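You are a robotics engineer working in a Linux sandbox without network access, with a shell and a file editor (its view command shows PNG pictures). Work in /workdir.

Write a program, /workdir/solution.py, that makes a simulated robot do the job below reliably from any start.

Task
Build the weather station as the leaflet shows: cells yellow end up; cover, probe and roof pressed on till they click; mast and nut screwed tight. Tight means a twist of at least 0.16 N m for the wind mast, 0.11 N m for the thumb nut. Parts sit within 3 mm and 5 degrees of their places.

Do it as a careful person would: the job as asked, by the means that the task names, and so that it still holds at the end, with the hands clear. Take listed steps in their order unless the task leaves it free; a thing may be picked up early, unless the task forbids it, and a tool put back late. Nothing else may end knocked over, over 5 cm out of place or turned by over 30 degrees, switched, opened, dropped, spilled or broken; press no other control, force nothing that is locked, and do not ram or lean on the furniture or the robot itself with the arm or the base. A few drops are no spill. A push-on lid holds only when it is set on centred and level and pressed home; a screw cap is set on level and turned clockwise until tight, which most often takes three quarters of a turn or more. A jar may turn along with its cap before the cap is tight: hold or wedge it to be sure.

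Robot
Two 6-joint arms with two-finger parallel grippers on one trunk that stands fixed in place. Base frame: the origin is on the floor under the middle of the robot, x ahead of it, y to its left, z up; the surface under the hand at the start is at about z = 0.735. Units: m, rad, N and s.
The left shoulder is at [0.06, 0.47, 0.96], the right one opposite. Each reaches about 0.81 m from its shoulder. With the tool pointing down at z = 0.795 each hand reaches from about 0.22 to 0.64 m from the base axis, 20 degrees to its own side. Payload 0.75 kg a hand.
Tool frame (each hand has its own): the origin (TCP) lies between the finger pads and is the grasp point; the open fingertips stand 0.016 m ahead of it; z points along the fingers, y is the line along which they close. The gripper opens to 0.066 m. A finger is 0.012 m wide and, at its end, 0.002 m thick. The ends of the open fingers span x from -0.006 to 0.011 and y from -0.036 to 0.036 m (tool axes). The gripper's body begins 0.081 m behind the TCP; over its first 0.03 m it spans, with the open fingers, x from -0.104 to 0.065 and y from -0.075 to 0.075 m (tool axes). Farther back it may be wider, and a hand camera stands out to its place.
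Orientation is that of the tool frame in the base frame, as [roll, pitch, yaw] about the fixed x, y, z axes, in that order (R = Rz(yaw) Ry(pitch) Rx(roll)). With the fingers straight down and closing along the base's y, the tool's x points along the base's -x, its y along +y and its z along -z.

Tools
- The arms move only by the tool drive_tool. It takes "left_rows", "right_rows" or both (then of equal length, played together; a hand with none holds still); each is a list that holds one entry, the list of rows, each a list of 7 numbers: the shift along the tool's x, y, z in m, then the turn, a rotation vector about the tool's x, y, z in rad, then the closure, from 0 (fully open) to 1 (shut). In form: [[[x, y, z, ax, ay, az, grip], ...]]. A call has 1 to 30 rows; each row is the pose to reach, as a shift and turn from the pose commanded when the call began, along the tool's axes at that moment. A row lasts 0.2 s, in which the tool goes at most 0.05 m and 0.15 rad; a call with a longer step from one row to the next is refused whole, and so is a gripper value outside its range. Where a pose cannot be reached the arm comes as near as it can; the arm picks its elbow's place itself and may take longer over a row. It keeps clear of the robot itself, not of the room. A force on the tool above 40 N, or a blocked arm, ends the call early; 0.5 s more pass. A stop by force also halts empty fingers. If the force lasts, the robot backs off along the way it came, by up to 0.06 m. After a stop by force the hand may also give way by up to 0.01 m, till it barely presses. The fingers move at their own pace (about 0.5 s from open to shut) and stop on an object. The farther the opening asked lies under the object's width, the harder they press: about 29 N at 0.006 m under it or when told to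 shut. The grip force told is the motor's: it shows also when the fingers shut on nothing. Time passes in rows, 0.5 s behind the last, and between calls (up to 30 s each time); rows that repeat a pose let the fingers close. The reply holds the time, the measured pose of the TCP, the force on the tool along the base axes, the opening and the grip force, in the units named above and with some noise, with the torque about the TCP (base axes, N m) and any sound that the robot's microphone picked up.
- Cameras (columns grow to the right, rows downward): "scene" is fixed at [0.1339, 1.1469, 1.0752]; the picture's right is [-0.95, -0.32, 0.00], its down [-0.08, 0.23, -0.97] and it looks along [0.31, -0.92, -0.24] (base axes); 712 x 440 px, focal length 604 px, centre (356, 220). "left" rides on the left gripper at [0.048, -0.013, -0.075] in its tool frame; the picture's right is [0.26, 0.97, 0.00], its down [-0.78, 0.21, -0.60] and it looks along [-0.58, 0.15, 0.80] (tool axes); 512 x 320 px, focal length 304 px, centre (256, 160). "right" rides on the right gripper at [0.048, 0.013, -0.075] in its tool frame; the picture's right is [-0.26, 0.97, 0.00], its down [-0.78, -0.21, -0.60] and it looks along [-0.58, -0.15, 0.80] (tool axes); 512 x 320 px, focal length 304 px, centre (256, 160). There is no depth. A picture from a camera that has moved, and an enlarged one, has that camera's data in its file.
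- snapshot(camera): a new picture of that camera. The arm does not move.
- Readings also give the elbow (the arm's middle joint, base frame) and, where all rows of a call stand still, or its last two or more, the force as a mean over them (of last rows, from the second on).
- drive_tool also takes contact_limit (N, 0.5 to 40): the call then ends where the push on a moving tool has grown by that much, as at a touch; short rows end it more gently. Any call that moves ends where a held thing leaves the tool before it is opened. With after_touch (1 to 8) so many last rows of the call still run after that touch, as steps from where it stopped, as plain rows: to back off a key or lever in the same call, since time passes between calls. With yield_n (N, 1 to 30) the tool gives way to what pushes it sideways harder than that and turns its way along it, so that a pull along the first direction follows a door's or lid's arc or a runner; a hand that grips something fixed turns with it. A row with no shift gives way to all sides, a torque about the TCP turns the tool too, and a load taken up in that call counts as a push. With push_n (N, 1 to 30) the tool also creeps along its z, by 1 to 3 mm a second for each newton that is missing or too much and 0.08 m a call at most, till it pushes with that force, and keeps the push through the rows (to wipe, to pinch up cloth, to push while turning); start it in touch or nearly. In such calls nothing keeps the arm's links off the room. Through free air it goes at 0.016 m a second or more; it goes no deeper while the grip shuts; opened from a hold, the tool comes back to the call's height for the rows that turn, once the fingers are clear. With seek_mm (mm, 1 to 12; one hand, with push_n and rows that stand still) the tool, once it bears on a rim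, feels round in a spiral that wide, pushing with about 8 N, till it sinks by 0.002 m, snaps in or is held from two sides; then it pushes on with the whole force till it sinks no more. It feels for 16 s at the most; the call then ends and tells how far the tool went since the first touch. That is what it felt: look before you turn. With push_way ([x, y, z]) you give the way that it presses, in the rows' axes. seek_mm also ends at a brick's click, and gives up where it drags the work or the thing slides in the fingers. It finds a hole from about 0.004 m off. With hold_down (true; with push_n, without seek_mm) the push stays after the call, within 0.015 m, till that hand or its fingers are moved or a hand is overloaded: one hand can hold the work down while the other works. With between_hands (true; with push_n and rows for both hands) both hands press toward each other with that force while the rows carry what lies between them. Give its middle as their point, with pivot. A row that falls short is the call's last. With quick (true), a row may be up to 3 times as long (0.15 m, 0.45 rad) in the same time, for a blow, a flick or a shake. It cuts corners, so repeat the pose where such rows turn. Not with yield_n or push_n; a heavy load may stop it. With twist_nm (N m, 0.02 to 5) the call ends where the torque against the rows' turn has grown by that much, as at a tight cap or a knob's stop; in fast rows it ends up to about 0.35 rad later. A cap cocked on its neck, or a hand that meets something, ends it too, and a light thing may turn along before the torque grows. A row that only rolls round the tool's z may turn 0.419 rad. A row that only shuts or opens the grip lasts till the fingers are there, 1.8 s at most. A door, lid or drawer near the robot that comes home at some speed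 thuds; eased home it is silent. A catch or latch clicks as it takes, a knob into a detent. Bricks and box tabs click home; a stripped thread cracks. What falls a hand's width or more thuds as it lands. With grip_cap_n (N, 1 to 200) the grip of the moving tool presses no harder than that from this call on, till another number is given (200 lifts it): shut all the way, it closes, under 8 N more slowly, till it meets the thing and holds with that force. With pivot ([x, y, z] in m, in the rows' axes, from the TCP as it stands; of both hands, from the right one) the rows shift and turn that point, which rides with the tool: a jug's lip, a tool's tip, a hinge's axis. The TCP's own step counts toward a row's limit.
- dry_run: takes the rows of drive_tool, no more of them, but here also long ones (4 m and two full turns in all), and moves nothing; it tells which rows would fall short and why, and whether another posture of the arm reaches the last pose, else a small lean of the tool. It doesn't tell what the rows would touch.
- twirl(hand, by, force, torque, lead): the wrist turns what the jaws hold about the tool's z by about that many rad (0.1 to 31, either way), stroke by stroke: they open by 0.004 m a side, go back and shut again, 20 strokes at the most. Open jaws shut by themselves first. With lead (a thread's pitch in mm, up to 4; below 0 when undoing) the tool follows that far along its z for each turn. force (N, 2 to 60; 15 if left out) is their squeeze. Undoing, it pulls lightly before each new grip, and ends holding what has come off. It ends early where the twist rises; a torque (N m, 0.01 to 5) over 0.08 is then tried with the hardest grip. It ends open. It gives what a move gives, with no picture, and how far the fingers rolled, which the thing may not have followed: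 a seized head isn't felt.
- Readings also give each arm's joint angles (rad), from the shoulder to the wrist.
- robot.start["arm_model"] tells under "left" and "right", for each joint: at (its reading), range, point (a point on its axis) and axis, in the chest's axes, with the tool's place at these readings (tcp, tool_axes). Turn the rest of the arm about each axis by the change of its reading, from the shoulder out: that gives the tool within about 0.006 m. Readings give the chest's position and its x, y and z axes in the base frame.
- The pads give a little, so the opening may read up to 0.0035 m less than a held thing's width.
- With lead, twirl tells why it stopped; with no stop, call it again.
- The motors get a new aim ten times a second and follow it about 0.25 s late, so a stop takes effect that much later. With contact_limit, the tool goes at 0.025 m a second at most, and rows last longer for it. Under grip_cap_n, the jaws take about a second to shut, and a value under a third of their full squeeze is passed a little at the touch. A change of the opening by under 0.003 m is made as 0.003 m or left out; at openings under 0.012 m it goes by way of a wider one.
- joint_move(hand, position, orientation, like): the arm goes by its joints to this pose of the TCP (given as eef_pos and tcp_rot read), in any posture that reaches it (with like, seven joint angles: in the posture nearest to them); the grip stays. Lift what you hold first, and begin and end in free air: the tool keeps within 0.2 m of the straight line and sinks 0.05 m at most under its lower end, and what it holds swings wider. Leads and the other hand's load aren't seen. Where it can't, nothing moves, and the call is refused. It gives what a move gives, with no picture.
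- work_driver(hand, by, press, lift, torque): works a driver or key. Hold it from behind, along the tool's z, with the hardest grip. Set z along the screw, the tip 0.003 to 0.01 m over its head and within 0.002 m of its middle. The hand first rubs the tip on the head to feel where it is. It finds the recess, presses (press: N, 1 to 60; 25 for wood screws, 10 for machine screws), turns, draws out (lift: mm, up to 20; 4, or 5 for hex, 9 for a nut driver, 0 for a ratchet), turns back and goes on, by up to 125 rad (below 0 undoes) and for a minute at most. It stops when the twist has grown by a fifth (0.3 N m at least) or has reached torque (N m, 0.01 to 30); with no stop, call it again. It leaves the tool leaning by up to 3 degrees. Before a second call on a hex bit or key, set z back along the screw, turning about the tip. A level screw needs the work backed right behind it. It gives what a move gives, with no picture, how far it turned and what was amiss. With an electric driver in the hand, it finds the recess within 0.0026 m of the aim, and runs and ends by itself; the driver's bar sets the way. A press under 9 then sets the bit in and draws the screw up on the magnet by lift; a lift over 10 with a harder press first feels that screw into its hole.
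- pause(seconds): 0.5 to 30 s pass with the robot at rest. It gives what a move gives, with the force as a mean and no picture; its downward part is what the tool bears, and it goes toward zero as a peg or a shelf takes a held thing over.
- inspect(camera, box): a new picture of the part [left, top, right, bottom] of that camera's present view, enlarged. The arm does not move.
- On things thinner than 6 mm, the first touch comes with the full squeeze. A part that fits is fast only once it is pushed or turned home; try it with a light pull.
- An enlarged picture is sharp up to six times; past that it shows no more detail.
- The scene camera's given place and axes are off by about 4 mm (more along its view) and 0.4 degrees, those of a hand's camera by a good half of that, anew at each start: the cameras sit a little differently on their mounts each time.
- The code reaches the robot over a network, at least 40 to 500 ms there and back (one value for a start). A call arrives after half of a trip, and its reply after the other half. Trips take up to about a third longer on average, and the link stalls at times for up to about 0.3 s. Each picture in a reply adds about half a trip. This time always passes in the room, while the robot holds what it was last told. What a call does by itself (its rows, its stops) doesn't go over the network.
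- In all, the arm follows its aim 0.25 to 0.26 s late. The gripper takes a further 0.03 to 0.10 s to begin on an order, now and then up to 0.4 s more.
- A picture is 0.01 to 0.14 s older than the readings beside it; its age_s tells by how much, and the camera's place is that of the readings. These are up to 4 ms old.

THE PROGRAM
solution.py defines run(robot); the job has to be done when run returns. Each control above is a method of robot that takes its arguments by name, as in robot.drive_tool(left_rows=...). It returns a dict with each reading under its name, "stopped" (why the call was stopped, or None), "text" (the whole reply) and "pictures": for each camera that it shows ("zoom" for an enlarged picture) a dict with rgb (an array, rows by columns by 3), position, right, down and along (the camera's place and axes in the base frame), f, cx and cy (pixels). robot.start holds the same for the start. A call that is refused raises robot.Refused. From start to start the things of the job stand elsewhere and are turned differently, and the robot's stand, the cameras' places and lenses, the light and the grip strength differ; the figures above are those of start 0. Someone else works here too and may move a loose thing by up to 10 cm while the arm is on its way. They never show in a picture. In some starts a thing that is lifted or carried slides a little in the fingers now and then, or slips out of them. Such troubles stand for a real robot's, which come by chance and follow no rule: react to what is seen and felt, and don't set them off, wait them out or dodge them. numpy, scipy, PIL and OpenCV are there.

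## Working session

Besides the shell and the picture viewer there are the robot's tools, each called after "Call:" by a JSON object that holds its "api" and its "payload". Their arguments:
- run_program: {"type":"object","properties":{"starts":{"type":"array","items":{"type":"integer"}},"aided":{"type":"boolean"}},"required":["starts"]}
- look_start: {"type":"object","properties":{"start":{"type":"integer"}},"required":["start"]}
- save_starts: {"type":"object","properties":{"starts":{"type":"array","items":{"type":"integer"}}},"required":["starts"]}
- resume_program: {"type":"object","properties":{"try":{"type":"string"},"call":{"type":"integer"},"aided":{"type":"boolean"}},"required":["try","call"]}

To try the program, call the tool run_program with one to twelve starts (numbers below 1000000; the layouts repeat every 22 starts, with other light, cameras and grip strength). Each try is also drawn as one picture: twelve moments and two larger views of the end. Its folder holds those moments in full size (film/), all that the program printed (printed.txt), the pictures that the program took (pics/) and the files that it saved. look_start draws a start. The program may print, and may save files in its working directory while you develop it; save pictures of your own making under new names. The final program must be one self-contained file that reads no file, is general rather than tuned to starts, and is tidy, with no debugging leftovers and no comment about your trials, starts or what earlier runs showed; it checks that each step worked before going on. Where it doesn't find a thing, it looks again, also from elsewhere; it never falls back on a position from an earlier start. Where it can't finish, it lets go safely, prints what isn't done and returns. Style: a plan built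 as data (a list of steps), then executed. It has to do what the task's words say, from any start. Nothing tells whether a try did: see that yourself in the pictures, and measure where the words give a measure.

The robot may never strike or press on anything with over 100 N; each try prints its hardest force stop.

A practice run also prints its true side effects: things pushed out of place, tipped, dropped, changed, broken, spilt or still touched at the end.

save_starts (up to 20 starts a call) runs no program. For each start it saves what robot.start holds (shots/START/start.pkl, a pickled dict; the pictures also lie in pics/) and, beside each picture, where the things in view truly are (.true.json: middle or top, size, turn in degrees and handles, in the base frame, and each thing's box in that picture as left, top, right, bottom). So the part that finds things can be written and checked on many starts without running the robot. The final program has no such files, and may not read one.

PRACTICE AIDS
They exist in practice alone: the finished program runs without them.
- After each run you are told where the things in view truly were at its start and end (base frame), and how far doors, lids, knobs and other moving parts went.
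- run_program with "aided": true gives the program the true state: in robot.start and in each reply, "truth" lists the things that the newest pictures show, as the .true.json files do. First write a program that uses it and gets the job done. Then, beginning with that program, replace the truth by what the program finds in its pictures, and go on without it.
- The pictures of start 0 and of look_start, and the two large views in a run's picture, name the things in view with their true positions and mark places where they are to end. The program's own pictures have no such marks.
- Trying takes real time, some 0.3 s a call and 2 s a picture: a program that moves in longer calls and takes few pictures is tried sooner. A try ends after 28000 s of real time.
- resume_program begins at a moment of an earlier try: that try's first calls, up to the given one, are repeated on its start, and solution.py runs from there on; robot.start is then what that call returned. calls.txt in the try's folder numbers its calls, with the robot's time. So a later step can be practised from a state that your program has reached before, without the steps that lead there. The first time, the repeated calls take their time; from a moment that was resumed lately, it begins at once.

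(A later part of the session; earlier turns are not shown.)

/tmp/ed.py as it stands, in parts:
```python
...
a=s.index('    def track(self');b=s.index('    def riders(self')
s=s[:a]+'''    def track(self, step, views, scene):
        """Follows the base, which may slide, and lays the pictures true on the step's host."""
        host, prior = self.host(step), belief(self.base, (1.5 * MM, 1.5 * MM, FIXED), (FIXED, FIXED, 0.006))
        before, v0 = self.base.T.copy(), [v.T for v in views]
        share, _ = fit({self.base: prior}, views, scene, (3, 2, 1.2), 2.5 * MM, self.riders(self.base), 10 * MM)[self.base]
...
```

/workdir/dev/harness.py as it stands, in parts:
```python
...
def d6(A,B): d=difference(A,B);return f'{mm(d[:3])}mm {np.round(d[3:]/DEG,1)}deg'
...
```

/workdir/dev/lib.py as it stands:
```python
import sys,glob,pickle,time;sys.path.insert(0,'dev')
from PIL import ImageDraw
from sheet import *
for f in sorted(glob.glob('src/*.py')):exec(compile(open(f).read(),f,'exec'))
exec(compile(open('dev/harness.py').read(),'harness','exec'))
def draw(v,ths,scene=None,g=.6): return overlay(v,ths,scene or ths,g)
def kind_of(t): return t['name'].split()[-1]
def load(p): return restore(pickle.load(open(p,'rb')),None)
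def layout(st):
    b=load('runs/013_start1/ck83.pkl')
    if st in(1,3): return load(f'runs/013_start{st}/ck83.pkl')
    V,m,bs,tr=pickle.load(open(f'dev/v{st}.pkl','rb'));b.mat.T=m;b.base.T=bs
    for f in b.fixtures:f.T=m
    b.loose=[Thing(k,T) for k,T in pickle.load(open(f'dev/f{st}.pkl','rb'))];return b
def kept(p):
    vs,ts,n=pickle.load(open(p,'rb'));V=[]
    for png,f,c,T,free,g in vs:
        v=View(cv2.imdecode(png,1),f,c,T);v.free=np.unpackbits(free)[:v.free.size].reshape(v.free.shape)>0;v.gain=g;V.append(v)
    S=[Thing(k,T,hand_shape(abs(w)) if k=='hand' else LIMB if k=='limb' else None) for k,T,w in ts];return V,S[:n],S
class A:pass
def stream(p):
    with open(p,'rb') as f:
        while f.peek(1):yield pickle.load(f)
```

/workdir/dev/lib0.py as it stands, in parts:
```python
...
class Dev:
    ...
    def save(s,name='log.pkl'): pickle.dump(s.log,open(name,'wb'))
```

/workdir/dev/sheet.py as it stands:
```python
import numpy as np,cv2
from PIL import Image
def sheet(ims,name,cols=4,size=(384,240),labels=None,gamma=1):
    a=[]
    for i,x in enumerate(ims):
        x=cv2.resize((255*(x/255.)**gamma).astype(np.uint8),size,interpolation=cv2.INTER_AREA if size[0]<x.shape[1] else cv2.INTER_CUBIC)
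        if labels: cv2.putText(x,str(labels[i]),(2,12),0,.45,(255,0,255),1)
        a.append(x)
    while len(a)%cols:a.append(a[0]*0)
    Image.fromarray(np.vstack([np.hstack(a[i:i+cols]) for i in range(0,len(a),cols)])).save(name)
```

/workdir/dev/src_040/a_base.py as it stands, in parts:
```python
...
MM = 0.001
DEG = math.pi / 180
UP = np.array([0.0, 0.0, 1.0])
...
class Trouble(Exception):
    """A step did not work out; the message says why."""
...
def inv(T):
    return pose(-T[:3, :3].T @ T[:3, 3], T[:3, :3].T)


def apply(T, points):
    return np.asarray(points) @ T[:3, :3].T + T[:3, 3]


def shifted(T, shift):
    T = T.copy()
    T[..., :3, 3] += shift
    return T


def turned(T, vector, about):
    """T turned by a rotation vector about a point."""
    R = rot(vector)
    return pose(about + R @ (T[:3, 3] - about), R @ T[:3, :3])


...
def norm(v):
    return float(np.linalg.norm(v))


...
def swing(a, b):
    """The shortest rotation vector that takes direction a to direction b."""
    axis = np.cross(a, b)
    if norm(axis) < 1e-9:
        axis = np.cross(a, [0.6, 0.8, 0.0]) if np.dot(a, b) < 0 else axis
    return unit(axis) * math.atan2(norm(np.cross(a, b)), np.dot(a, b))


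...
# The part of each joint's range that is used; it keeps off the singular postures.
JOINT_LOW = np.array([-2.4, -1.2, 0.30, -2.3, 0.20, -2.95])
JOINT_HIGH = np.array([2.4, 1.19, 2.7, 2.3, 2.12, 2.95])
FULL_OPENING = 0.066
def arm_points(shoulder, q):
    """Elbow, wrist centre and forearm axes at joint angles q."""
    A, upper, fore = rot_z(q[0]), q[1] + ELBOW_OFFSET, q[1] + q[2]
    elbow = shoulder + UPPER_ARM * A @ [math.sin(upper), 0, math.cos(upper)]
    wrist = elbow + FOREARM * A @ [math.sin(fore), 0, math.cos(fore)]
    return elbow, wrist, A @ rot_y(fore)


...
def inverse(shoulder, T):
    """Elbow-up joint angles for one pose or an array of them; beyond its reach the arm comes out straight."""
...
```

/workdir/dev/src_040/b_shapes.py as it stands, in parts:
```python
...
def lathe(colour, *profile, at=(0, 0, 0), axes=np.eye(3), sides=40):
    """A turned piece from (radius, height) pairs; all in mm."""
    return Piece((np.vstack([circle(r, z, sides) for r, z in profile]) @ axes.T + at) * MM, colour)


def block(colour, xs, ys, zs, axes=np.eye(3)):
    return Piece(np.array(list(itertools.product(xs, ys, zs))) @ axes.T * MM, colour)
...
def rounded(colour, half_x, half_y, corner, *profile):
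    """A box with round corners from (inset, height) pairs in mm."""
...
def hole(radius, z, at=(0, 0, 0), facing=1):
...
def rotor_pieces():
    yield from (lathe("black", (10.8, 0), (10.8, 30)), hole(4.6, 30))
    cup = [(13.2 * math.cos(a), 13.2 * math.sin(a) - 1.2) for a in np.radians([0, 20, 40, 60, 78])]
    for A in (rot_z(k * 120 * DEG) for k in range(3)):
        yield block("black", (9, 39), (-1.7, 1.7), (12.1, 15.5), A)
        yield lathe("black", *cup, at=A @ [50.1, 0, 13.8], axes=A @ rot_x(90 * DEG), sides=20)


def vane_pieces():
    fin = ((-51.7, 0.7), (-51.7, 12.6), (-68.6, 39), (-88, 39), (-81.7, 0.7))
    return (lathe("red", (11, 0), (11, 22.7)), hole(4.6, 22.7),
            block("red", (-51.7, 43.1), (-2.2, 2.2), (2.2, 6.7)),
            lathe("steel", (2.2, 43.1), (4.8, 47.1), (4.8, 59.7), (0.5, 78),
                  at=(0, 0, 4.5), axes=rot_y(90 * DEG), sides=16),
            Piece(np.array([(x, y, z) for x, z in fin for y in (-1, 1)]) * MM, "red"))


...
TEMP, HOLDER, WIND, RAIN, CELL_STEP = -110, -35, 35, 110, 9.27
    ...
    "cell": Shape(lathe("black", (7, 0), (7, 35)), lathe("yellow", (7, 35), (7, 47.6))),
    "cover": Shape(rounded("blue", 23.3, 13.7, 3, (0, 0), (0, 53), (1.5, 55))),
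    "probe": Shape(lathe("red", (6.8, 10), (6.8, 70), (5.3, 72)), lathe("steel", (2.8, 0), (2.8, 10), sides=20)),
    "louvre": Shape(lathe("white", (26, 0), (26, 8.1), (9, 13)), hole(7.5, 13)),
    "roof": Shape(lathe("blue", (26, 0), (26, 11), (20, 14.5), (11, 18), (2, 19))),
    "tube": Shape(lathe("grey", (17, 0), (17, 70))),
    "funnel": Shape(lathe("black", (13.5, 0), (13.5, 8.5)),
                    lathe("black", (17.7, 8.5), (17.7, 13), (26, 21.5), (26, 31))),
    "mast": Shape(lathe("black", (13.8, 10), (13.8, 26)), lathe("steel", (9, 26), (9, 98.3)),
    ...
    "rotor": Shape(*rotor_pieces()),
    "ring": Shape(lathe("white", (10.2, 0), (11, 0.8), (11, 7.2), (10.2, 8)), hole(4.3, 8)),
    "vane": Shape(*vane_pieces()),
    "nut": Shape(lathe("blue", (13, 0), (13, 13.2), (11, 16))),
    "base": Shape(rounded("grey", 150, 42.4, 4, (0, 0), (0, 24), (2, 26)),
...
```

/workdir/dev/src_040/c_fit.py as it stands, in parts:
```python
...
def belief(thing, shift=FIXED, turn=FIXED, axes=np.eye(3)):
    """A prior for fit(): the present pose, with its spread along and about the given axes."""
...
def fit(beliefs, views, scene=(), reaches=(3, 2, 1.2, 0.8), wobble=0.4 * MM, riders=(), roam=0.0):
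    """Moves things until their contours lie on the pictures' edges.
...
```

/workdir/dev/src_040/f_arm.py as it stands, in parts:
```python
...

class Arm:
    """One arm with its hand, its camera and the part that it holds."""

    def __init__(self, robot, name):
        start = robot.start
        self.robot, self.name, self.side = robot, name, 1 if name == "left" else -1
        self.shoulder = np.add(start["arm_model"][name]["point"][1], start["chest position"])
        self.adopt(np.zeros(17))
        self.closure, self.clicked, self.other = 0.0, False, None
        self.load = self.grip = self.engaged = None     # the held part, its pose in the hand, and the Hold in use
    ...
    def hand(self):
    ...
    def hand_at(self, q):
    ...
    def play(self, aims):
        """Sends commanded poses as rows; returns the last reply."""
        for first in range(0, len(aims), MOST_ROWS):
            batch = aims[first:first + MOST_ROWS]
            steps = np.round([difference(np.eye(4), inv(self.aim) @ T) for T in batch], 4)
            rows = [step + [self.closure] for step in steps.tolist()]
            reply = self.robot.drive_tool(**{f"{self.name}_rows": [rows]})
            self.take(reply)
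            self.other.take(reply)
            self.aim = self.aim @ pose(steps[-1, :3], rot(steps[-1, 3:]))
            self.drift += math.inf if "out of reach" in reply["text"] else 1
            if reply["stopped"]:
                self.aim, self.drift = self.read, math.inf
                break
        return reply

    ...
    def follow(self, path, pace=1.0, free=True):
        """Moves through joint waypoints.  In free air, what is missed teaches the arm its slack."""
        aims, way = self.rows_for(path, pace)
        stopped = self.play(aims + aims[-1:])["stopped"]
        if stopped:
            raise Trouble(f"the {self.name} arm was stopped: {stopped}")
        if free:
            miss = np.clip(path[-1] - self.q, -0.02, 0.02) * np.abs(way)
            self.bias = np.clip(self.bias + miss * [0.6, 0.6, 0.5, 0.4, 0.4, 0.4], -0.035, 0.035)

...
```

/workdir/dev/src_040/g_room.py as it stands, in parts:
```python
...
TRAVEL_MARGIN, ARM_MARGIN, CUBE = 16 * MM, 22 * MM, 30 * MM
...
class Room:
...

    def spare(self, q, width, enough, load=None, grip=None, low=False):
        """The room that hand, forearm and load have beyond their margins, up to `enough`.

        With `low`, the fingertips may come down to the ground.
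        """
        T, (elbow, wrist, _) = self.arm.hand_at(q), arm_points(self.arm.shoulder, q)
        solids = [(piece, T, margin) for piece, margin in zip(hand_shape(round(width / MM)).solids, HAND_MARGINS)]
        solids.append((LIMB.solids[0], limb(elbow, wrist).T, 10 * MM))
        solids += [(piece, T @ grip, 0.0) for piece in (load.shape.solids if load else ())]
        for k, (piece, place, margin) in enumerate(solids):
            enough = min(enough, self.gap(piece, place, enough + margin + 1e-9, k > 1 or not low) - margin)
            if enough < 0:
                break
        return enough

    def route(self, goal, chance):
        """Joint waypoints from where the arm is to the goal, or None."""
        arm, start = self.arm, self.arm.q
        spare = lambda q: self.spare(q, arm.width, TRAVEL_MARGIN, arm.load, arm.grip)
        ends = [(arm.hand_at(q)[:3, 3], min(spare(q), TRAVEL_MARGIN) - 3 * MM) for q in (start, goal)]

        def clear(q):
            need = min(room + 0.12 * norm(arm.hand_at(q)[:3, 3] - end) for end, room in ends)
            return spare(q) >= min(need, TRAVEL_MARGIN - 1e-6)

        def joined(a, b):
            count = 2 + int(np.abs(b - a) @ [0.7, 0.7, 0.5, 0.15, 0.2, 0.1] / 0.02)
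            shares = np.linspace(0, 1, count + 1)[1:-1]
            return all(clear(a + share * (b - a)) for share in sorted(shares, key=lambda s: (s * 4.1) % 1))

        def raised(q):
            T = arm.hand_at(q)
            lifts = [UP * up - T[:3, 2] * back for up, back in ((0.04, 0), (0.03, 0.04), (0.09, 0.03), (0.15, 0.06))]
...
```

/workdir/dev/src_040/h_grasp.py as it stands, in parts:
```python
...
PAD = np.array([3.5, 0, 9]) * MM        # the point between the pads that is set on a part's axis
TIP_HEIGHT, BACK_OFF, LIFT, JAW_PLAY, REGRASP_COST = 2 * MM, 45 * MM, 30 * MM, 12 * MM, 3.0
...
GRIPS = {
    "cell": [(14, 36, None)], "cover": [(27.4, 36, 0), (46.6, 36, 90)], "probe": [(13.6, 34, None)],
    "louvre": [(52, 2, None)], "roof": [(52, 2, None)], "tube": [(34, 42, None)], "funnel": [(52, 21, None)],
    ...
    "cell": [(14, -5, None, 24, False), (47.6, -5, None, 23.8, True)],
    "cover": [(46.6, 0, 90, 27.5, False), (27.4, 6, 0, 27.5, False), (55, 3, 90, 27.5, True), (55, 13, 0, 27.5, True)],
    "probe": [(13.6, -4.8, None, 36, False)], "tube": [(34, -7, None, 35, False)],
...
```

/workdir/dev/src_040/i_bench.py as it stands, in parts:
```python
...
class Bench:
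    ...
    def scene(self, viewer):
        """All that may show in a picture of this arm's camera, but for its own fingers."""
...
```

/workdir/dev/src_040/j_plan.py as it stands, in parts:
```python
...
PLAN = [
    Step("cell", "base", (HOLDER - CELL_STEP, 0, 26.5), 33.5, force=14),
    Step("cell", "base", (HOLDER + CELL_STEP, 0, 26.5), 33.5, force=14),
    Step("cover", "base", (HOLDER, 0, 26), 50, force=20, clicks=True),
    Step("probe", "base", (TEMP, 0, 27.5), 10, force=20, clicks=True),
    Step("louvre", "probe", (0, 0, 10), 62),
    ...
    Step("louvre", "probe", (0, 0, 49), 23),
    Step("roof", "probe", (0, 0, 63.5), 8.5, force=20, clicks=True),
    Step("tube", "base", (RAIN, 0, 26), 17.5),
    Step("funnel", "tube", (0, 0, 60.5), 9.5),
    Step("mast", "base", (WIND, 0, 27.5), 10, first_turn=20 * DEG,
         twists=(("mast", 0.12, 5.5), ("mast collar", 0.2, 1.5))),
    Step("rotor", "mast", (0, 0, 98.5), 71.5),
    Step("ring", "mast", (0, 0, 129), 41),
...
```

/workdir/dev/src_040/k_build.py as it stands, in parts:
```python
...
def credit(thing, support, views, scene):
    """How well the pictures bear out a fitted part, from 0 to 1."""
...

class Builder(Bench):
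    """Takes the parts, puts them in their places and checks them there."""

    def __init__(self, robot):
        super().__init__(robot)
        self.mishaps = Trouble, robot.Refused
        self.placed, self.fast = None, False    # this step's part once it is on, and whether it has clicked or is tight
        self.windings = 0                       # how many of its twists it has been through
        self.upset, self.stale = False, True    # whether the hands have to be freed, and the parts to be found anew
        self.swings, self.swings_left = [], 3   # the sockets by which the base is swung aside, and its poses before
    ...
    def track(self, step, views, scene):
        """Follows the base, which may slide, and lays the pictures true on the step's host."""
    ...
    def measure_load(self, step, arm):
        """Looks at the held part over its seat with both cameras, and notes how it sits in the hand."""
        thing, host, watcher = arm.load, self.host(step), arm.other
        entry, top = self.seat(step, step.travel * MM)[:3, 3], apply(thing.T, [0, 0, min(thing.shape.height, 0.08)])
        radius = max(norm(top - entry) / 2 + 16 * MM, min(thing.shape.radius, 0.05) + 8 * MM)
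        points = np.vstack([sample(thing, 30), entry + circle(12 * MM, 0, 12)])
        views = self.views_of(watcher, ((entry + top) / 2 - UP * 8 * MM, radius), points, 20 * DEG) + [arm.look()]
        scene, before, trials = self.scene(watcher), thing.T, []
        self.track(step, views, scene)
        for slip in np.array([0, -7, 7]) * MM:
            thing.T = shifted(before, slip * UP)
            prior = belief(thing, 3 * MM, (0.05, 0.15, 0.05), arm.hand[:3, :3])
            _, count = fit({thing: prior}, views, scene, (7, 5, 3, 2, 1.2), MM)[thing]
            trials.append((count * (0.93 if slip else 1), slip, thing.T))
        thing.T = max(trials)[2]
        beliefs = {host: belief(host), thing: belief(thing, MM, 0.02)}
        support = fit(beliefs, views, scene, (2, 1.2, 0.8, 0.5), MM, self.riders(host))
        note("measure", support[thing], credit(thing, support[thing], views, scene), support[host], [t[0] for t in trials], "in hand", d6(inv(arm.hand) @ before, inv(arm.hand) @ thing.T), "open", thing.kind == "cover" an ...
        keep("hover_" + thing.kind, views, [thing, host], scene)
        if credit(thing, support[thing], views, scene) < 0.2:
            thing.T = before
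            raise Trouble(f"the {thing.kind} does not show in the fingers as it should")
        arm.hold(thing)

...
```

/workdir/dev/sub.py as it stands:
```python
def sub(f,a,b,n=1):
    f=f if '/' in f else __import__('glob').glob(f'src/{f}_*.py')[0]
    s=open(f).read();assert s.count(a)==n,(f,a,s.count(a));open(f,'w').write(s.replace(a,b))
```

```bash
cd /workdir && export OMP_NUM_THREADS=1 OPENBLAS_NUM_THREADS=1 && python3 - <<'E'
exec(open('dev/sub.py').read())
sub('b','''    yield from (lathe("black", (10.8, 0), (10.8, 30)), hole(4.6, 30))
    cup = [(13.2 * math.cos(a), 13.2 * math.sin(a) - 1.2) for a''','''    yield from (lathe("black", (10.75, 0), (10.75, 29)), hole(4.1, 29))
    cup = [(13.25 * math.cos(a), 13.25 * math.sin(a) - 1.45) for a''')
sub('b','(9, 39), (-1.7, 1.7), (12.1, 15.5), A','(9, 39), (-1.3, 1.3), (11.3, 15.7), A')
sub('b','[50.1, 0, 13.8]','[50, 0, 13.55]')
sub('b','''    fin = ((-51.7, 0.7), (-51.7, 12.6), (-68.6, 39), (-88, 39), (-81.7, 0.7))
    return (lathe("red", (11, 0), (11, 22.7)), hole(4.6, 22.7),
            block("red", (-51.7, 43.1), (-2.2, 2.2), (2.2, 6.7)),
            lathe("steel", (2.2, 43.1), (4.8, 47.1), (4.8, 59.7), (0.5, 78),
                  at=(0, 0, 4.5), axes''','''    fin = ((-50.6, 1.9), (-50.6, 11.6), (-68.2, 39.5), (-88, 39.5), (-82, 1.9))
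    return (lathe("red", (10.85, 0), (10.85, 23.2)), hole(4.1, 23.2),
            block("red", (-50.6, 42.3), (-2, 2), (2, 7.2)),
            lathe("steel", (2.2, 42.3), (4.5, 46.5), (4.5, 59.4), (0.5, 77.7),
                  at=(0, 0, 4.6), axes''')
sub('b','rounded("blue", 23.3, 13.7, 3, (0, 0), (0, 53), (1.5, 55))','rounded("blue", 23.3, 14, 1.8, (0, 0), (0, 52.7), (1.4, 54.2))')
sub('b','lathe("white", (26, 0), (26, 8.1), (9, 13)), hole(7.5, 13)','lathe("white", (26.1, 0), (26.1, 8.2), (11.2, 13.1)), hole(7.5, 13.1)')
sub('b','(26, 11), (20, 14.5), (11, 18), (2, 19)','(26, 11), (20, 16), (11, 18.3), (2, 19)')
sub('b','''lathe("black", (13.5, 0), (13.5, 8.5)),
                    lathe("black", (17.7, 8.5), (17.7, 13), (26, 21.5), (26, 31))''','''lathe("black", (12.2, 0), (12.9, 1), (12.9, 10.7)),
                    lathe("black", (16.9, 10.7), (25.8, 21.5), (25.8, 31.2))''')
sub('b','lathe("blue", (13, 0), (13, 13.2), (11, 16))','lathe("blue", (13.1, 0), (13.1, 13.6), (10, 15.8))')
sub('b','lathe("white", (10.2, 0), (11, 0.8), (11, 7.2), (10.2, 8)), hole(4.3, 8)','lathe("white", (11.1, 0), (11.1, 6.6), (10.6, 7.1)), hole(4.4, 7.1)')
E
cat > dev/e14.py <<'E'
from lib import *
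PL={s.part:s for s in PLAN}
for kind in sys.argv[1:]:
    zs=[];sup=[]
    for f in sorted(glob.glob(f'runs/039_start*/o*_done_{kind}.pkl'))[:18]:
        V,(t,h),S=kept(f)
        s=fit({h:belief(h),t:belief(t,(1.5*MM,1.5*MM,3*MM),(.03,.03,.2))},V,S,(2.5,1.5,.8,.5),1.5*MM)
        zs.append(apply(inv(h.T),t.T[:3,3])[2]/MM);sup.append(s[t][0])
    print(kind,PL[kind].place[2],np.round(zs,1),np.median(sup))
    zs=[];sup=[]
    for f in sorted(glob.glob(f'runs/039_start*/o*_look_{kind}.pkl'))[:12]:
        V,(t,),S=kept(f)
        s=fit({t:belief(t,3*MM,.03)},V,S,(2.5,1.5,.8,.5),.7*MM)
        zs.append(apply(t.T,t.shape.points)[:,2].min()/MM-744);sup.append(s[t][0])
    print('   look',np.round(zs,1),np.median(sup))
E
python3 dev/e14.py cover funnel rotor ring vane nut roof; cat > dev/e15.py <<'E'
from lib import *
Q=[]
for f in glob.glob('runs/039_start*/motion.pkl')+glob.glob('runs/040_start*/motion.pkl'):
    for n,name,sh,aim,read,F,Tq,w in stream(f):
        q=inverse(sh,read);Q.append([q[0]*(1 if name=='right' else -1),read[0,3],*arm_points(sh,q)[1],n])
Q=np.array(Q);Q=Q[Q[:,-1]>3]
print(len(Q),np.histogram(Q[:,0],np.arange(1.0,2.5,.1)),Q[:,0].min())
print(Q[np.argsort(-Q[:,0])[:30]])
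E
python3 dev/e15.py
```

```text
cover 26 [27.5 27.3 27.2 27.1 28.5 27.5 27.3 28.8 27.6 27.2 55.3 27.6 28.3 27.2 28.2 27.7 27.4] 0.9493670886075949
   look [-6.5  1.9 -8.8  1.3  1.   2.  -7.8  0.9  1.9  1.7 -7.5 -6.6] 0.9754591990364347
funnel 60.5 [60.7 60.3 60.4 59.8 60.3 60.2 60.8 59.7 60.2 60.2 60.5] 0.9351851851851852
   look [-6.7  2.4  2.2  2.1  1.3 -0.3 -9.7 -7.8  1.5  0.6 -6.9] 0.8930817610062893
rotor 98.5 [ 97.4  99.1  99.2  99.1  98.9  98.9 114.  100.6 100.5  98.9] 0.8928571428571429
   look [ 1.7  1.7  1.4  1.9 -9.3 -9.3 -8.9  0.8  0.8  0.7  0.8  0.3] 0.9779572504250669
ring 129 [128.9 129.  128.9 129.2 128.8 129.1 129.1 129. ] 0.7977913397268237
   look [-8.3  2.  -8.6  1.1  0.6  2.1  1.3  1.   1.7  2.6] 0.9004149377593361
vane 137.3 [137.5 136.9 137.2 137.3 137.5 137.7] 0.8110796460176992
   look [ 2.  -8.7  2.   1.   0.5  0.2  0.2  0.6  0.7  0.1  0.4  1.7] 0.8840996168582376
nut 162 [169.8 162.6 169.8 162.2 170.  162.2 170.  162.2 169.4 161.8 169.5 161.9] 0.973734610123119
   look [-0.8 -8.5 -9.2  0.6  0.8  1.3] 1.0
roof 63.5 [62.3 62.  62.4 62.2 62.5 62.4 61.8 63.3 62.2 62.6 61.7] 0.9852941176470589
   look [ 1.9  1.4 -7.3  0.7  0.9 -0.3  0.6  1.4  1.3 -7.8 -8.5] 1.0
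15840 (array([467, 203, 107,  67,  32,  45,  23,  13,  17,  15,   8,   8,   1,   0]), array([1. , 1.1, 1.2, 1.3, 1.4, 1.5, 1.6, 1.7, 1.8, 1.9, 2. , 2.1, 2.2, 2.3, 2.4])) -1.599969492045049
[[   2.23    0.04   -0.16   -0.19    0.95  314.  ]
 [   2.14    0.07   -0.12   -0.18    1.01 1939.  ]
 [   2.14    0.07   -0.12   -0.18    1.   1941.  ]
 [   2.14    0.06   -0.13   -0.17    1.   1371.  ]
 [   2.14    0.06   -0.13   -0.17    1.   1373.  ]
 [   2.14    0.07   -0.12   -0.19    1.01 1751.  ]
 [   2.14    0.07   -0.12   -0.19    1.   1753.  ]
 [   2.12    0.05   -0.14   -0.14    0.96 1267.  ]
 [   2.12    0.05   -0.14   -0.14    0.96 1265.  ]
 [   2.09    0.07   -0.12   -0.15    1.   1565.  ]
 [   2.09    0.07   -0.12   -0.15    1.   1563.  ]
 [   2.04    0.1    -0.09    0.17    1.03  485.  ]
 [   2.04    0.1    -0.09    0.17    1.03  483.  ]
 [   2.02    0.04   -0.16    0.02    1.02  422.  ]
 [   2.02    0.04   -0.16    0.02    1.02  420.  ]
 [   2.02    0.05   -0.14    0.05    1.02 1142.  ]
 [   2.02    0.05   -0.14    0.05    1.02 1144.  ]
 [   2.      0.1    -0.1    -0.12    1.01  419.  ]
 [   1.98    0.08   -0.11    0.08    1.   1483.  ]
 [   1.98    0.08   -0.11    0.08    1.   1481.  ]
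 [   1.96    0.1    -0.08    0.11    1.01  300.  ]
 [   1.96    0.1    -0.08    0.11    1.01  298.  ]
 [   1.94    0.12   -0.07    0.13    1.01  405.  ]
 [   1.94    0.12   -0.07    0.13    1.01  403.  ]
 [   1.93    0.12   -0.07   -0.12    1.04 1039.  ]
 [   1.93    0.12   -0.07   -0.12    1.04 1037.  ]
 [   1.93    0.14   -0.04    0.19    1.    677.  ]
 [   1.93    0.14   -0.04    0.19    1.    679.  ]
 [   1.92    0.07   -0.12   -0.03    1.02  661.  ]
 [   1.92    0.07   -0.12   -0.03    1.02  663.  ]]
```

```bash
cd /workdir && export OMP_NUM_THREADS=1 OPENBLAS_NUM_THREADS=1 && python3 - <<'E'
exec(open('dev/sub.py').read())
sub('a','[-2.4, -1.2,','[-1.75, -1.2,');sub('a','[2.4, 1.19,','[1.75, 1.19,')
sub('j','(HOLDER, 0, 26), 50,','(HOLDER, 0, 27.1), 49,')
sub('j','(0, 0, 63.5), 8.5,','(0, 0, 62.5), 9.5,')
sub('j','(0, 0, 60.5), 9.5)','(0, 0, 60), 10)')
sub('j','(0, 0, 98.5), 71.5)','(0, 0, 99), 71)')
sub('h','"cover": [(27.4, 36, 0), (46.6, 36, 90)]','"cover": [(28, 35.5, 0), (46.6, 35.5, 90)]')
sub('h','[(46.6, 0, 90, 27.5, False), (27.4, 6, 0, 27.5, False), (55, 3, 90, 27.5, True), (55, 13, 0, 27.5, True)]','[(46.6, 0, 90, 27, False), (28, 6, 0, 27, False), (54.2, 3, 90, 27.1, True), (54.2, 13, 0, 27.1, True)]')
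# out of reach
sub('f','''            self.drift += math.inf if "out of reach" in reply["text"] else 1
            if reply["stopped"]:
''','''            self.drift += 1
            if reply["stopped"] or "out of reach" in reply["text"]:
''')
sub('f','''        stopped = self.play(aims + aims[-1:])["stopped"]
        if stopped:
            raise Trouble(f"the {self.name} arm was stopped: {stopped}")
''','''        reply = self.play(aims + aims[-1:])
        if cut_short(reply):
            raise Trouble(f"the {self.name} arm fell short: {reply['stopped'] or 'out of reach'}")
''')
sub('f','''            if reply["stopped"] or "out of reach" in reply["text"]:
''','''            if cut_short(reply):
''')
sub('f','''class Arm:
''','''def cut_short(reply):
    return reply["stopped"] or "out of reach" in reply["text"]


class Arm:
''')
sub('g','''    def spare(self, q, width, enough, load=None, grip=None, low=False):
        """The room that hand, forearm and load have beyond their margins, up to `enough`.
''','''    def spare(self, q, width, enough, load=None, grip=None, low=False, least=0.0):
        """The room that hand, forearm and load have beyond their margins; exact between `least` and `enough`.
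''')
sub('g','if enough < 0:','if enough < least:')
sub('g','''        spare = lambda q: self.spare(q, arm.width, TRAVEL_MARGIN, arm.load, arm.grip)
        ends = [(arm.hand_at(q)[:3, 3], min(spare(q), TRAVEL_MARGIN) - 3 * MM) for q in (start, goal)]

        def clear(q):
            need = min(room + 0.12 * norm(arm.hand_at(q)[:3, 3] - end) for end, room in ends)
            return spare(q) >= min(need, TRAVEL_MARGIN - 1e-6)
''','''        spare = lambda q, least: self.spare(q, arm.width, TRAVEL_MARGIN, arm.load, arm.grip, least=least)
        ends = [(arm.hand_at(q)[:3, 3], spare(q, -math.inf) - 3 * MM) for q in (start, goal)]

        def clear(q):
            ways = [(room, norm(arm.hand_at(q)[:3, 3] - end)) for end, room in ends]
            need = min(TRAVEL_MARGIN - 1e-6, *(max(room + 0.12 * way, min(room + 0.5 * (way - LIFT), 0)) for room, way in ways))
            return spare(q, need) >= need
''')
sub('k','''class Builder(Bench):
''','''def best_fit(thing, guesses, spread, views, scene):
    """Fits a part from one guess after another, the likeliest first, and keeps the best; returns its credit."""
    trials = []
    for number, T in enumerate(guesses):
        thing.T = T
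        support = fit({thing: belief(thing, *spread)}, views, scene, (7, 5, 3, 2, 1.2, 0.8), 0.8 * MM)[thing]
        trials.append((credit(thing, support, views, scene) * (0.93 if number else 1), number, thing.T))
    worth, _, thing.T = max(trials)
    note("  trials", np.array([t[0] for t in trials]))
    return worth


class Builder(Bench):
''')
sub('k','''        scene, before, trials = self.scene(watcher), thing.T, []
        self.track(step, views, scene)
        for slip in np.array([0, -7, 7]) * MM:
            thing.T = shifted(before, slip * UP)
            prior = belief(thing, 3 * MM, (0.05, 0.15, 0.05), arm.hand[:3, :3])
            _, count = fit({thing: prior}, views, scene, (7, 5, 3, 2, 1.2), MM)[thing]
            trials.append((count * (0.93 if slip else 1), slip, thing.T))
        thing.T = max(trials)[2]
''','''        scene, before = self.scene(watcher), thing.T
        self.track(step, views, scene)
        best_fit(thing, slips(before, arm.hand), (3 * MM, (0.05, 0.15, 0.05), arm.hand[:3, :3]), views, scene)
''')
sub('k','''def best_fit(''','''def slips(T, hand):
    """A held part's pose, and those to which it may have slid or tipped between the pads."""
    across = hand[:3, 1]
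    return [T] + [shifted(T, slip * MM * way) for slip in (-7, 7) for way in (UP, np.cross(UP, across))] \\
        + [turned(T, tip * DEG * across, apply(hand, PAD)) for tip in (-7, 7, -16, 16)]


def best_fit(''')
sub('k',' [t[0] for t in trials], "in hand"',' "in hand"')
E
cat > dev/e16.py <<'E'
from lib import *
note=lambda *a:None
def hand_of(t,S): return min((s for s in S if s.kind=='hand'),key=lambda s:norm(s.T[:3,3]-t.middle)).T
def meas(t,h,V,S,H,T,guess=slips):
    w=best_fit(t,guess(T,H),(3*MM,(.05,.15,.05),H[:3,:3]),V,S)
    s=fit({h:belief(h),t:belief(t,MM,.02)},V,S,(2,1.2,.8,.5),MM)[t];return w,s
if __name__=='__main__':
    V,(t,h),S=kept('runs/040_start16/o0156_hover_funnel.pkl');H=hand_of(t,S);T=t.T
    note=say
    print(meas(t,h,V,S,H,T),d6(inv(H)@T,inv(H)@t.T))
    Image.fromarray(np.hstack([cv2.resize(draw(v,[t,h],S),(560,350)) for v in V])).save('pics/a.png')
    note=lambda *a:None
    rng=np.random.default_rng(0)
    for kind in 'cell cover probe louvre roof tube funnel mast rotor ring vane nut'.split():
        out=[];t0=time.time()
        for st in(22,23,25,28,32,33):
            f=sorted(glob.glob(f'runs/039_start{st}/o*_hover_{kind}.pkl'))[-1]
            V,(t,h),S=kept(f);H=hand_of(t,S);w0,s0=meas(t,h,V,S,H,t.T,lambda T,H:[T]);T=t.T
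            d=rng.uniform(-1,1,3);P=shifted(turned(T,d[0]*15*DEG*H[:3,1],apply(H,PAD)),H[:3,:3]@[d[1]*6*MM,0,d[2]*6*MM])
            w,s=meas(t,h,V,S,H,P);out.append(f'{norm(t.T[:3,3]-T[:3,3])/MM:4.1f}mm/{norm(swing(t.T[:3,2],T[:3,2]))/DEG:4.1f}d({w0:.2f}>{w:.2f})')
        print(kind,*out,f'{time.time()-t0:.0f}s',flush=True)
E
python3 dev/e16.py
```

```text
  trials [0.76 0.46 0.71 0.69 0.71 0.7  0.71 0.71 0.69]
(0.7648238646678436, (0.8987341772151899, 142)) [ 2.   1.5 -4.7]mm [ 2.1 -0.5  0.4]deg
  trials [0.63]
  trials [0.64 0.58 0.52 0.13 0.59 0.59 0.59 0.59 0.59]
  trials [0.65]
  trials [0.66 0.31 0.6  0.59 0.43 0.61 0.6  0.6  0.59]
  trials [0.58]
  trials [0.56 0.47 0.54 0.55 0.24 0.53 0.53 0.54 0.54]
  trials [0.65]
  trials [0.63 0.6  0.61 0.53 0.18 0.59 0.58 0.6  0.22]
  trials [0.65]
  trials [0.65 0.6  0.61 0.6  0.6  0.6  0.6  0.61 0.6 ]
  trials [0.62]
  trials [0.63 0.44 0.62 0.58 0.59 0.63 0.58 0.62 0.58]
cell  0.0mm/ 0.1d(0.63>0.64)  0.0mm/ 0.0d(0.65>0.66)  0.0mm/ 0.0d(0.58>0.56)  0.1mm/ 0.1d(0.65>0.63)  0.0mm/ 0.0d(0.65>0.65)  0.0mm/ 0.0d(0.62>0.63) 3s
  trials [0.72]
  trials [0.68 0.63 0.63 0.68 0.68 0.63 0.63 0.63 0.63]
  trials [0.56]
  trials [0.55 0.48 0.47 0.52 0.65 0.66 0.51 0.66 0.52]
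  trials [0.74]
  trials [0.74 0.69 0.7  0.7  0.69 0.69 0.69 0.69 0.69]
  trials [0.79]
  trials [0.79 0.73 0.74 0.73 0.73 0.73 0.74 0.73 0.68]
  trials [0.79]
  trials [0.8  0.74 0.73 0.4  0.72 0.74 0.73 0.74 0.73]
  trials [0.81]
  trials [0.81 0.76 0.75 0.59 0.74 0.75 0.75 0.75 0.75]
cover  0.0mm/ 0.0d(0.72>0.68)  1.4mm/ 0.5d(0.56>0.66)  0.0mm/ 0.0d(0.74>0.74)  0.0mm/ 0.0d(0.79>0.79)  0.0mm/ 0.0d(0.79>0.80)  0.0mm/ 0.0d(0.81>0.81) 3s
  trials [0.85]
  trials [0.84 0.78 0.78 0.78 0.6  0.78 0.78 0.77 0.58]
  trials [0.75]
  trials [0.75 0.71 0.7  0.67 0.68 0.69 0.7  0.68 0.7 ]
  trials [0.82]
  trials [0.82 0.76 0.72 0.76 0.77 0.77 0.76 0.75 0.78]
  trials [0.89]
  trials [0.88 0.83 0.81 0.81 0.83 0.82 0.82 0.81 0.82]
  trials [0.7]
  trials [0.73 0.62 0.65 0.63 0.7  0.66 0.66 0.64 0.68]
  trials [0.69]
  trials [0.71 0.66 0.64 0.64 0.5  0.65 0.65 0.65 0.64]
probe  0.0mm/ 0.0d(0.85>0.84)  0.0mm/ 0.1d(0.75>0.75)  0.0mm/ 0.0d(0.82>0.82)  0.0mm/ 0.0d(0.89>0.88)  0.0mm/ 0.1d(0.70>0.73)  0.1mm/ 0.3d(0.69>0.71) 3s
  trials [0.76]
  trials [0.76 0.7  0.7  0.7  0.7  0.7  0.7  0.7  0.7 ]
  trials [0.59]
  trials [0.59 0.55 0.41 0.04 0.55 0.55 0.55 0.55 0.41]
  trials [0.73]
  trials [0.73 0.68 0.68 0.09 0.68 0.68 0.68 0.68 0.68]
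  trials [0.72]
  trials [0.71 0.66 0.66 0.67 0.66 0.66 0.65 0.66 0.66]
  trials [0.74]
  trials [0.75 0.48 0.69 0.7  0.7  0.31 0.69 0.32 0.69]
  trials [0.59]
  trials [0.6  0.08 0.2  0.56 0.57 0.12 0.56 0.12 0.57]
louvre  0.0mm/ 0.0d(0.76>0.76)  0.0mm/ 0.0d(0.59>0.59)  0.0mm/ 0.0d(0.73>0.73)  0.0mm/ 0.0d(0.72>0.71)  0.0mm/ 0.0d(0.74>0.75)  0.0mm/ 0.0d(0.59>0.60) 4s
  trials [0.85]
  trials [0.85 0.79 0.82 0.8  0.79 0.79 0.8  0.79 0.8 ]
  trials [0.91]
  trials [0.91 0.25 0.85 0.85 0.85 0.85 0.85 0.85 0.85]
  trials [0.9]
  trials [0.89 0.84 0.83 0.83 0.84 0.84 0.84 0.84 0.84]
  trials [0.89]
  trials [0.89 0.58 0.82 0.82 0.82 0.82 0.83 0.82 0.83]
  trials [0.79]
  trials [0.78 0.72 0.74 0.74 0.73 0.73 0.73 0.35 0.73]
  trials [0.89]
  trials [0.88 0.82 0.82 0.82 0.82 0.82 0.82 0.82 0.82]
roof  0.0mm/ 0.0d(0.85>0.85)  0.0mm/ 0.0d(0.91>0.91)  0.0mm/ 0.0d(0.90>0.89)  0.0mm/ 0.0d(0.89>0.89)  0.0mm/ 0.0d(0.79>0.78)  0.0mm/ 0.0d(0.89>0.88) 3s
  trials [0.86]
  trials [0.89 0.83 0.83 0.82 0.83 0.83 0.8  0.79 0.83]
  trials [0.8]
  trials [0.83 0.48 0.52 0.75 0.77 0.77 0.77 0.77 0.7 ]
  trials [0.82]
  trials [0.83 0.45 0.76 0.77 0.77 0.76 0.75 0.74 0.76]
  trials [0.78]
  trials [0.75 0.68 0.68 0.53 0.7  0.68 0.7  0.69 0.72]
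  trials [0.71]
  trials [0.71 0.52 0.67 0.68 0.67 0.66 0.5  0.67 0.23]
  trials [0.71]
  trials [0.71 0.52 0.64 0.65 0.65 0.65 0.64 0.64 0.64]
tube  0.0mm/ 0.0d(0.86>0.89)  0.0mm/ 0.0d(0.80>0.83)  0.0mm/ 0.0d(0.82>0.83)  0.1mm/ 0.0d(0.78>0.75)  0.0mm/ 0.0d(0.71>0.71)  0.0mm/ 0.0d(0.71>0.71) 3s
  trials [0.75]
  trials [0.75 0.63 0.71 0.69 0.7  0.7  0.71 0.23 0.7 ]
  trials [0.79]
  trials [0.37 0.32 0.34 0.18 0.73 0.33 0.74 0.3  0.73]
  trials [0.81]
  trials [0.81 0.1  0.75 0.75 0.75 0.75 0.75 0.75 0.75]
  trials [0.85]
  trials [0.84 0.79 0.8  0.22 0.78 0.33 0.79 0.34 0.79]
  trials [0.79]
  trials [0.79 0.29 0.32 0.74 0.73 0.74 0.74 0.31 0.73]
  trials [0.84]
  trials [0.83 0.79 0.78 0.22 0.77 0.77 0.77 0.77 0.79]
funnel  0.0mm/ 0.0d(0.75>0.75)  0.0mm/ 0.0d(0.79>0.74)  0.0mm/ 0.0d(0.81>0.81)  0.0mm/ 0.0d(0.85>0.84)  0.0mm/ 0.0d(0.79>0.79)  0.0mm/ 0.0d(0.84>0.83) 3s
  trials [0.86]
  trials [0.81 0.78 0.76 0.24 0.28 0.78 0.25 0.77 0.21]
  trials [0.73]
  trials [0.74 0.64 0.39 0.74 0.54 0.64 0.68 0.36 0.55]
  trials [0.78]
  trials [0.56 0.57 0.68 0.32 0.39 0.7  0.39 0.69 0.03]
  trials [0.78]
  trials [0.79 0.66 0.74 0.68 0.44 0.73 0.73 0.47 0.35]
  trials [0.83]
  trials [0.44 0.4  0.62 0.25 0.38 0.78 0.12 0.75 0.01]
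  trials [0.74]
  trials [0.36 0.28 0.69 0.27 0.14 0.68 0.29 0.66 0.05]
mast  0.1mm/ 0.0d(0.86>0.81)  0.1mm/ 0.0d(0.73>0.74)  0.0mm/ 0.0d(0.78>0.70)  0.1mm/ 0.0d(0.78>0.79)  0.1mm/ 0.0d(0.83>0.78)  0.0mm/ 0.0d(0.74>0.69) 5s
  trials [0.83]
  trials [0.81 0.77 0.76 0.73 0.75 0.75 0.74 0.75 0.74]
  trials [0.7]
  trials [0.69 0.65 0.64 0.64 0.64 0.65 0.61 0.64 0.21]
  trials [0.71]
  trials [0.72 0.66 0.67 0.12 0.67 0.68 0.67 0.17 0.67]
  trials [0.73]
  trials [0.74 0.69 0.68 0.69 0.68 0.68 0.68 0.69 0.69]
  trials [0.51]
  trials [0.52 0.43 0.08 0.29 0.49 0.48 0.49 0.48 0.11]
  trials [0.74]
  trials [0.73 0.68 0.67 0.68 0.68 0.68 0.69 0.31 0.68]
rotor  0.0mm/ 0.0d(0.83>0.81)  0.0mm/ 0.0d(0.70>0.69)  0.0mm/ 0.0d(0.71>0.72)  0.0mm/ 0.0d(0.73>0.74)  0.1mm/ 0.0d(0.51>0.52)  0.0mm/ 0.0d(0.74>0.73) 5s
  trials [0.34]
  trials [0.4  0.04 0.21 0.32 0.38 0.36 0.37 0.37 0.38]
  trials [0.36]
  trials [0.3  0.11 0.12 0.34 0.28 0.28 0.34 0.29 0.33]
  trials [0.58]
  trials [0.59 0.54 0.54 0.55 0.57 0.55 0.55 0.55 0.24]
  trials [0.63]
  trials [0.64 0.59 0.58 0.04 0.58 0.6  0.6  0.6  0.6 ]
  trials [0.7]
  trials [0.69 0.04 0.65 0.65 0.29 0.65 0.64 0.65 0.42]
  trials [0.48]
  trials [0.35 0.15 0.15 0.26 0.26 0.09 0.44 0.17 0.27]
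ring  1.3mm/ 1.2d(0.34>0.40)  0.1mm/ 0.0d(0.36>0.34)  0.0mm/ 0.1d(0.58>0.59)  0.0mm/ 0.0d(0.63>0.64)  0.0mm/ 0.0d(0.70>0.69)  0.1mm/ 0.7d(0.48>0.44) 3s
  trials [0.82]
  trials [0.82 0.76 0.77 0.38 0.76 0.77 0.77 0.77 0.14]
  trials [0.69]
  trials [0.69 0.65 0.65 0.65 0.65 0.64 0.65 0.66 0.64]
  trials [0.73]
  trials [0.77 0.33 0.69 0.67 0.69 0.69 0.62 0.14 0.7 ]
  trials [0.74]
  trials [0.75 0.71 0.71 0.69 0.71 0.69 0.69 0.7  0.7 ]
  trials [0.71]
  trials [0.71 0.51 0.68 0.62 0.68 0.67 0.67 0.26 0.69]
  trials [0.71]
  trials [0.64 0.66 0.21 0.19 0.57 0.66 0.13 0.66 0.13]
vane  0.0mm/ 0.0d(0.82>0.82)  0.0mm/ 0.1d(0.69>0.69)  0.0mm/ 0.1d(0.73>0.77)  0.0mm/ 0.0d(0.74>0.75)  0.0mm/ 0.0d(0.71>0.71)  0.0mm/ 0.0d(0.71>0.66) 5s
  trials [0.85]
  trials [0.85 0.78 0.79 0.8  0.79 0.79 0.79 0.79 0.79]
  trials [0.86]
  trials [0.85 0.79 0.79 0.32 0.79 0.79 0.79 0.35 0.8 ]
  trials [0.86]
  trials [0.85 0.02 0.8  0.8  0.8  0.8  0.8  0.8  0.8 ]
  trials [0.85]
  trials [0.85 0.29 0.79 0.8  0.8  0.79 0.8  0.8  0.79]
  trials [0.84]
  trials [0.84 0.78 0.78 0.09 0.78 0.78 0.78 0.28 0.79]
  trials [0.78]
  trials [0.79 0.74 0.74 0.21 0.72 0.74 0.74 0.73 0.75]
nut  0.0mm/ 0.1d(0.85>0.85)  0.1mm/ 0.1d(0.86>0.85)  0.0mm/ 0.0d(0.86>0.85)  0.1mm/ 0.1d(0.85>0.85)  0.0mm/ 0.0d(0.84>0.84)  0.1mm/ 0.1d(0.78>0.79) 3s
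```

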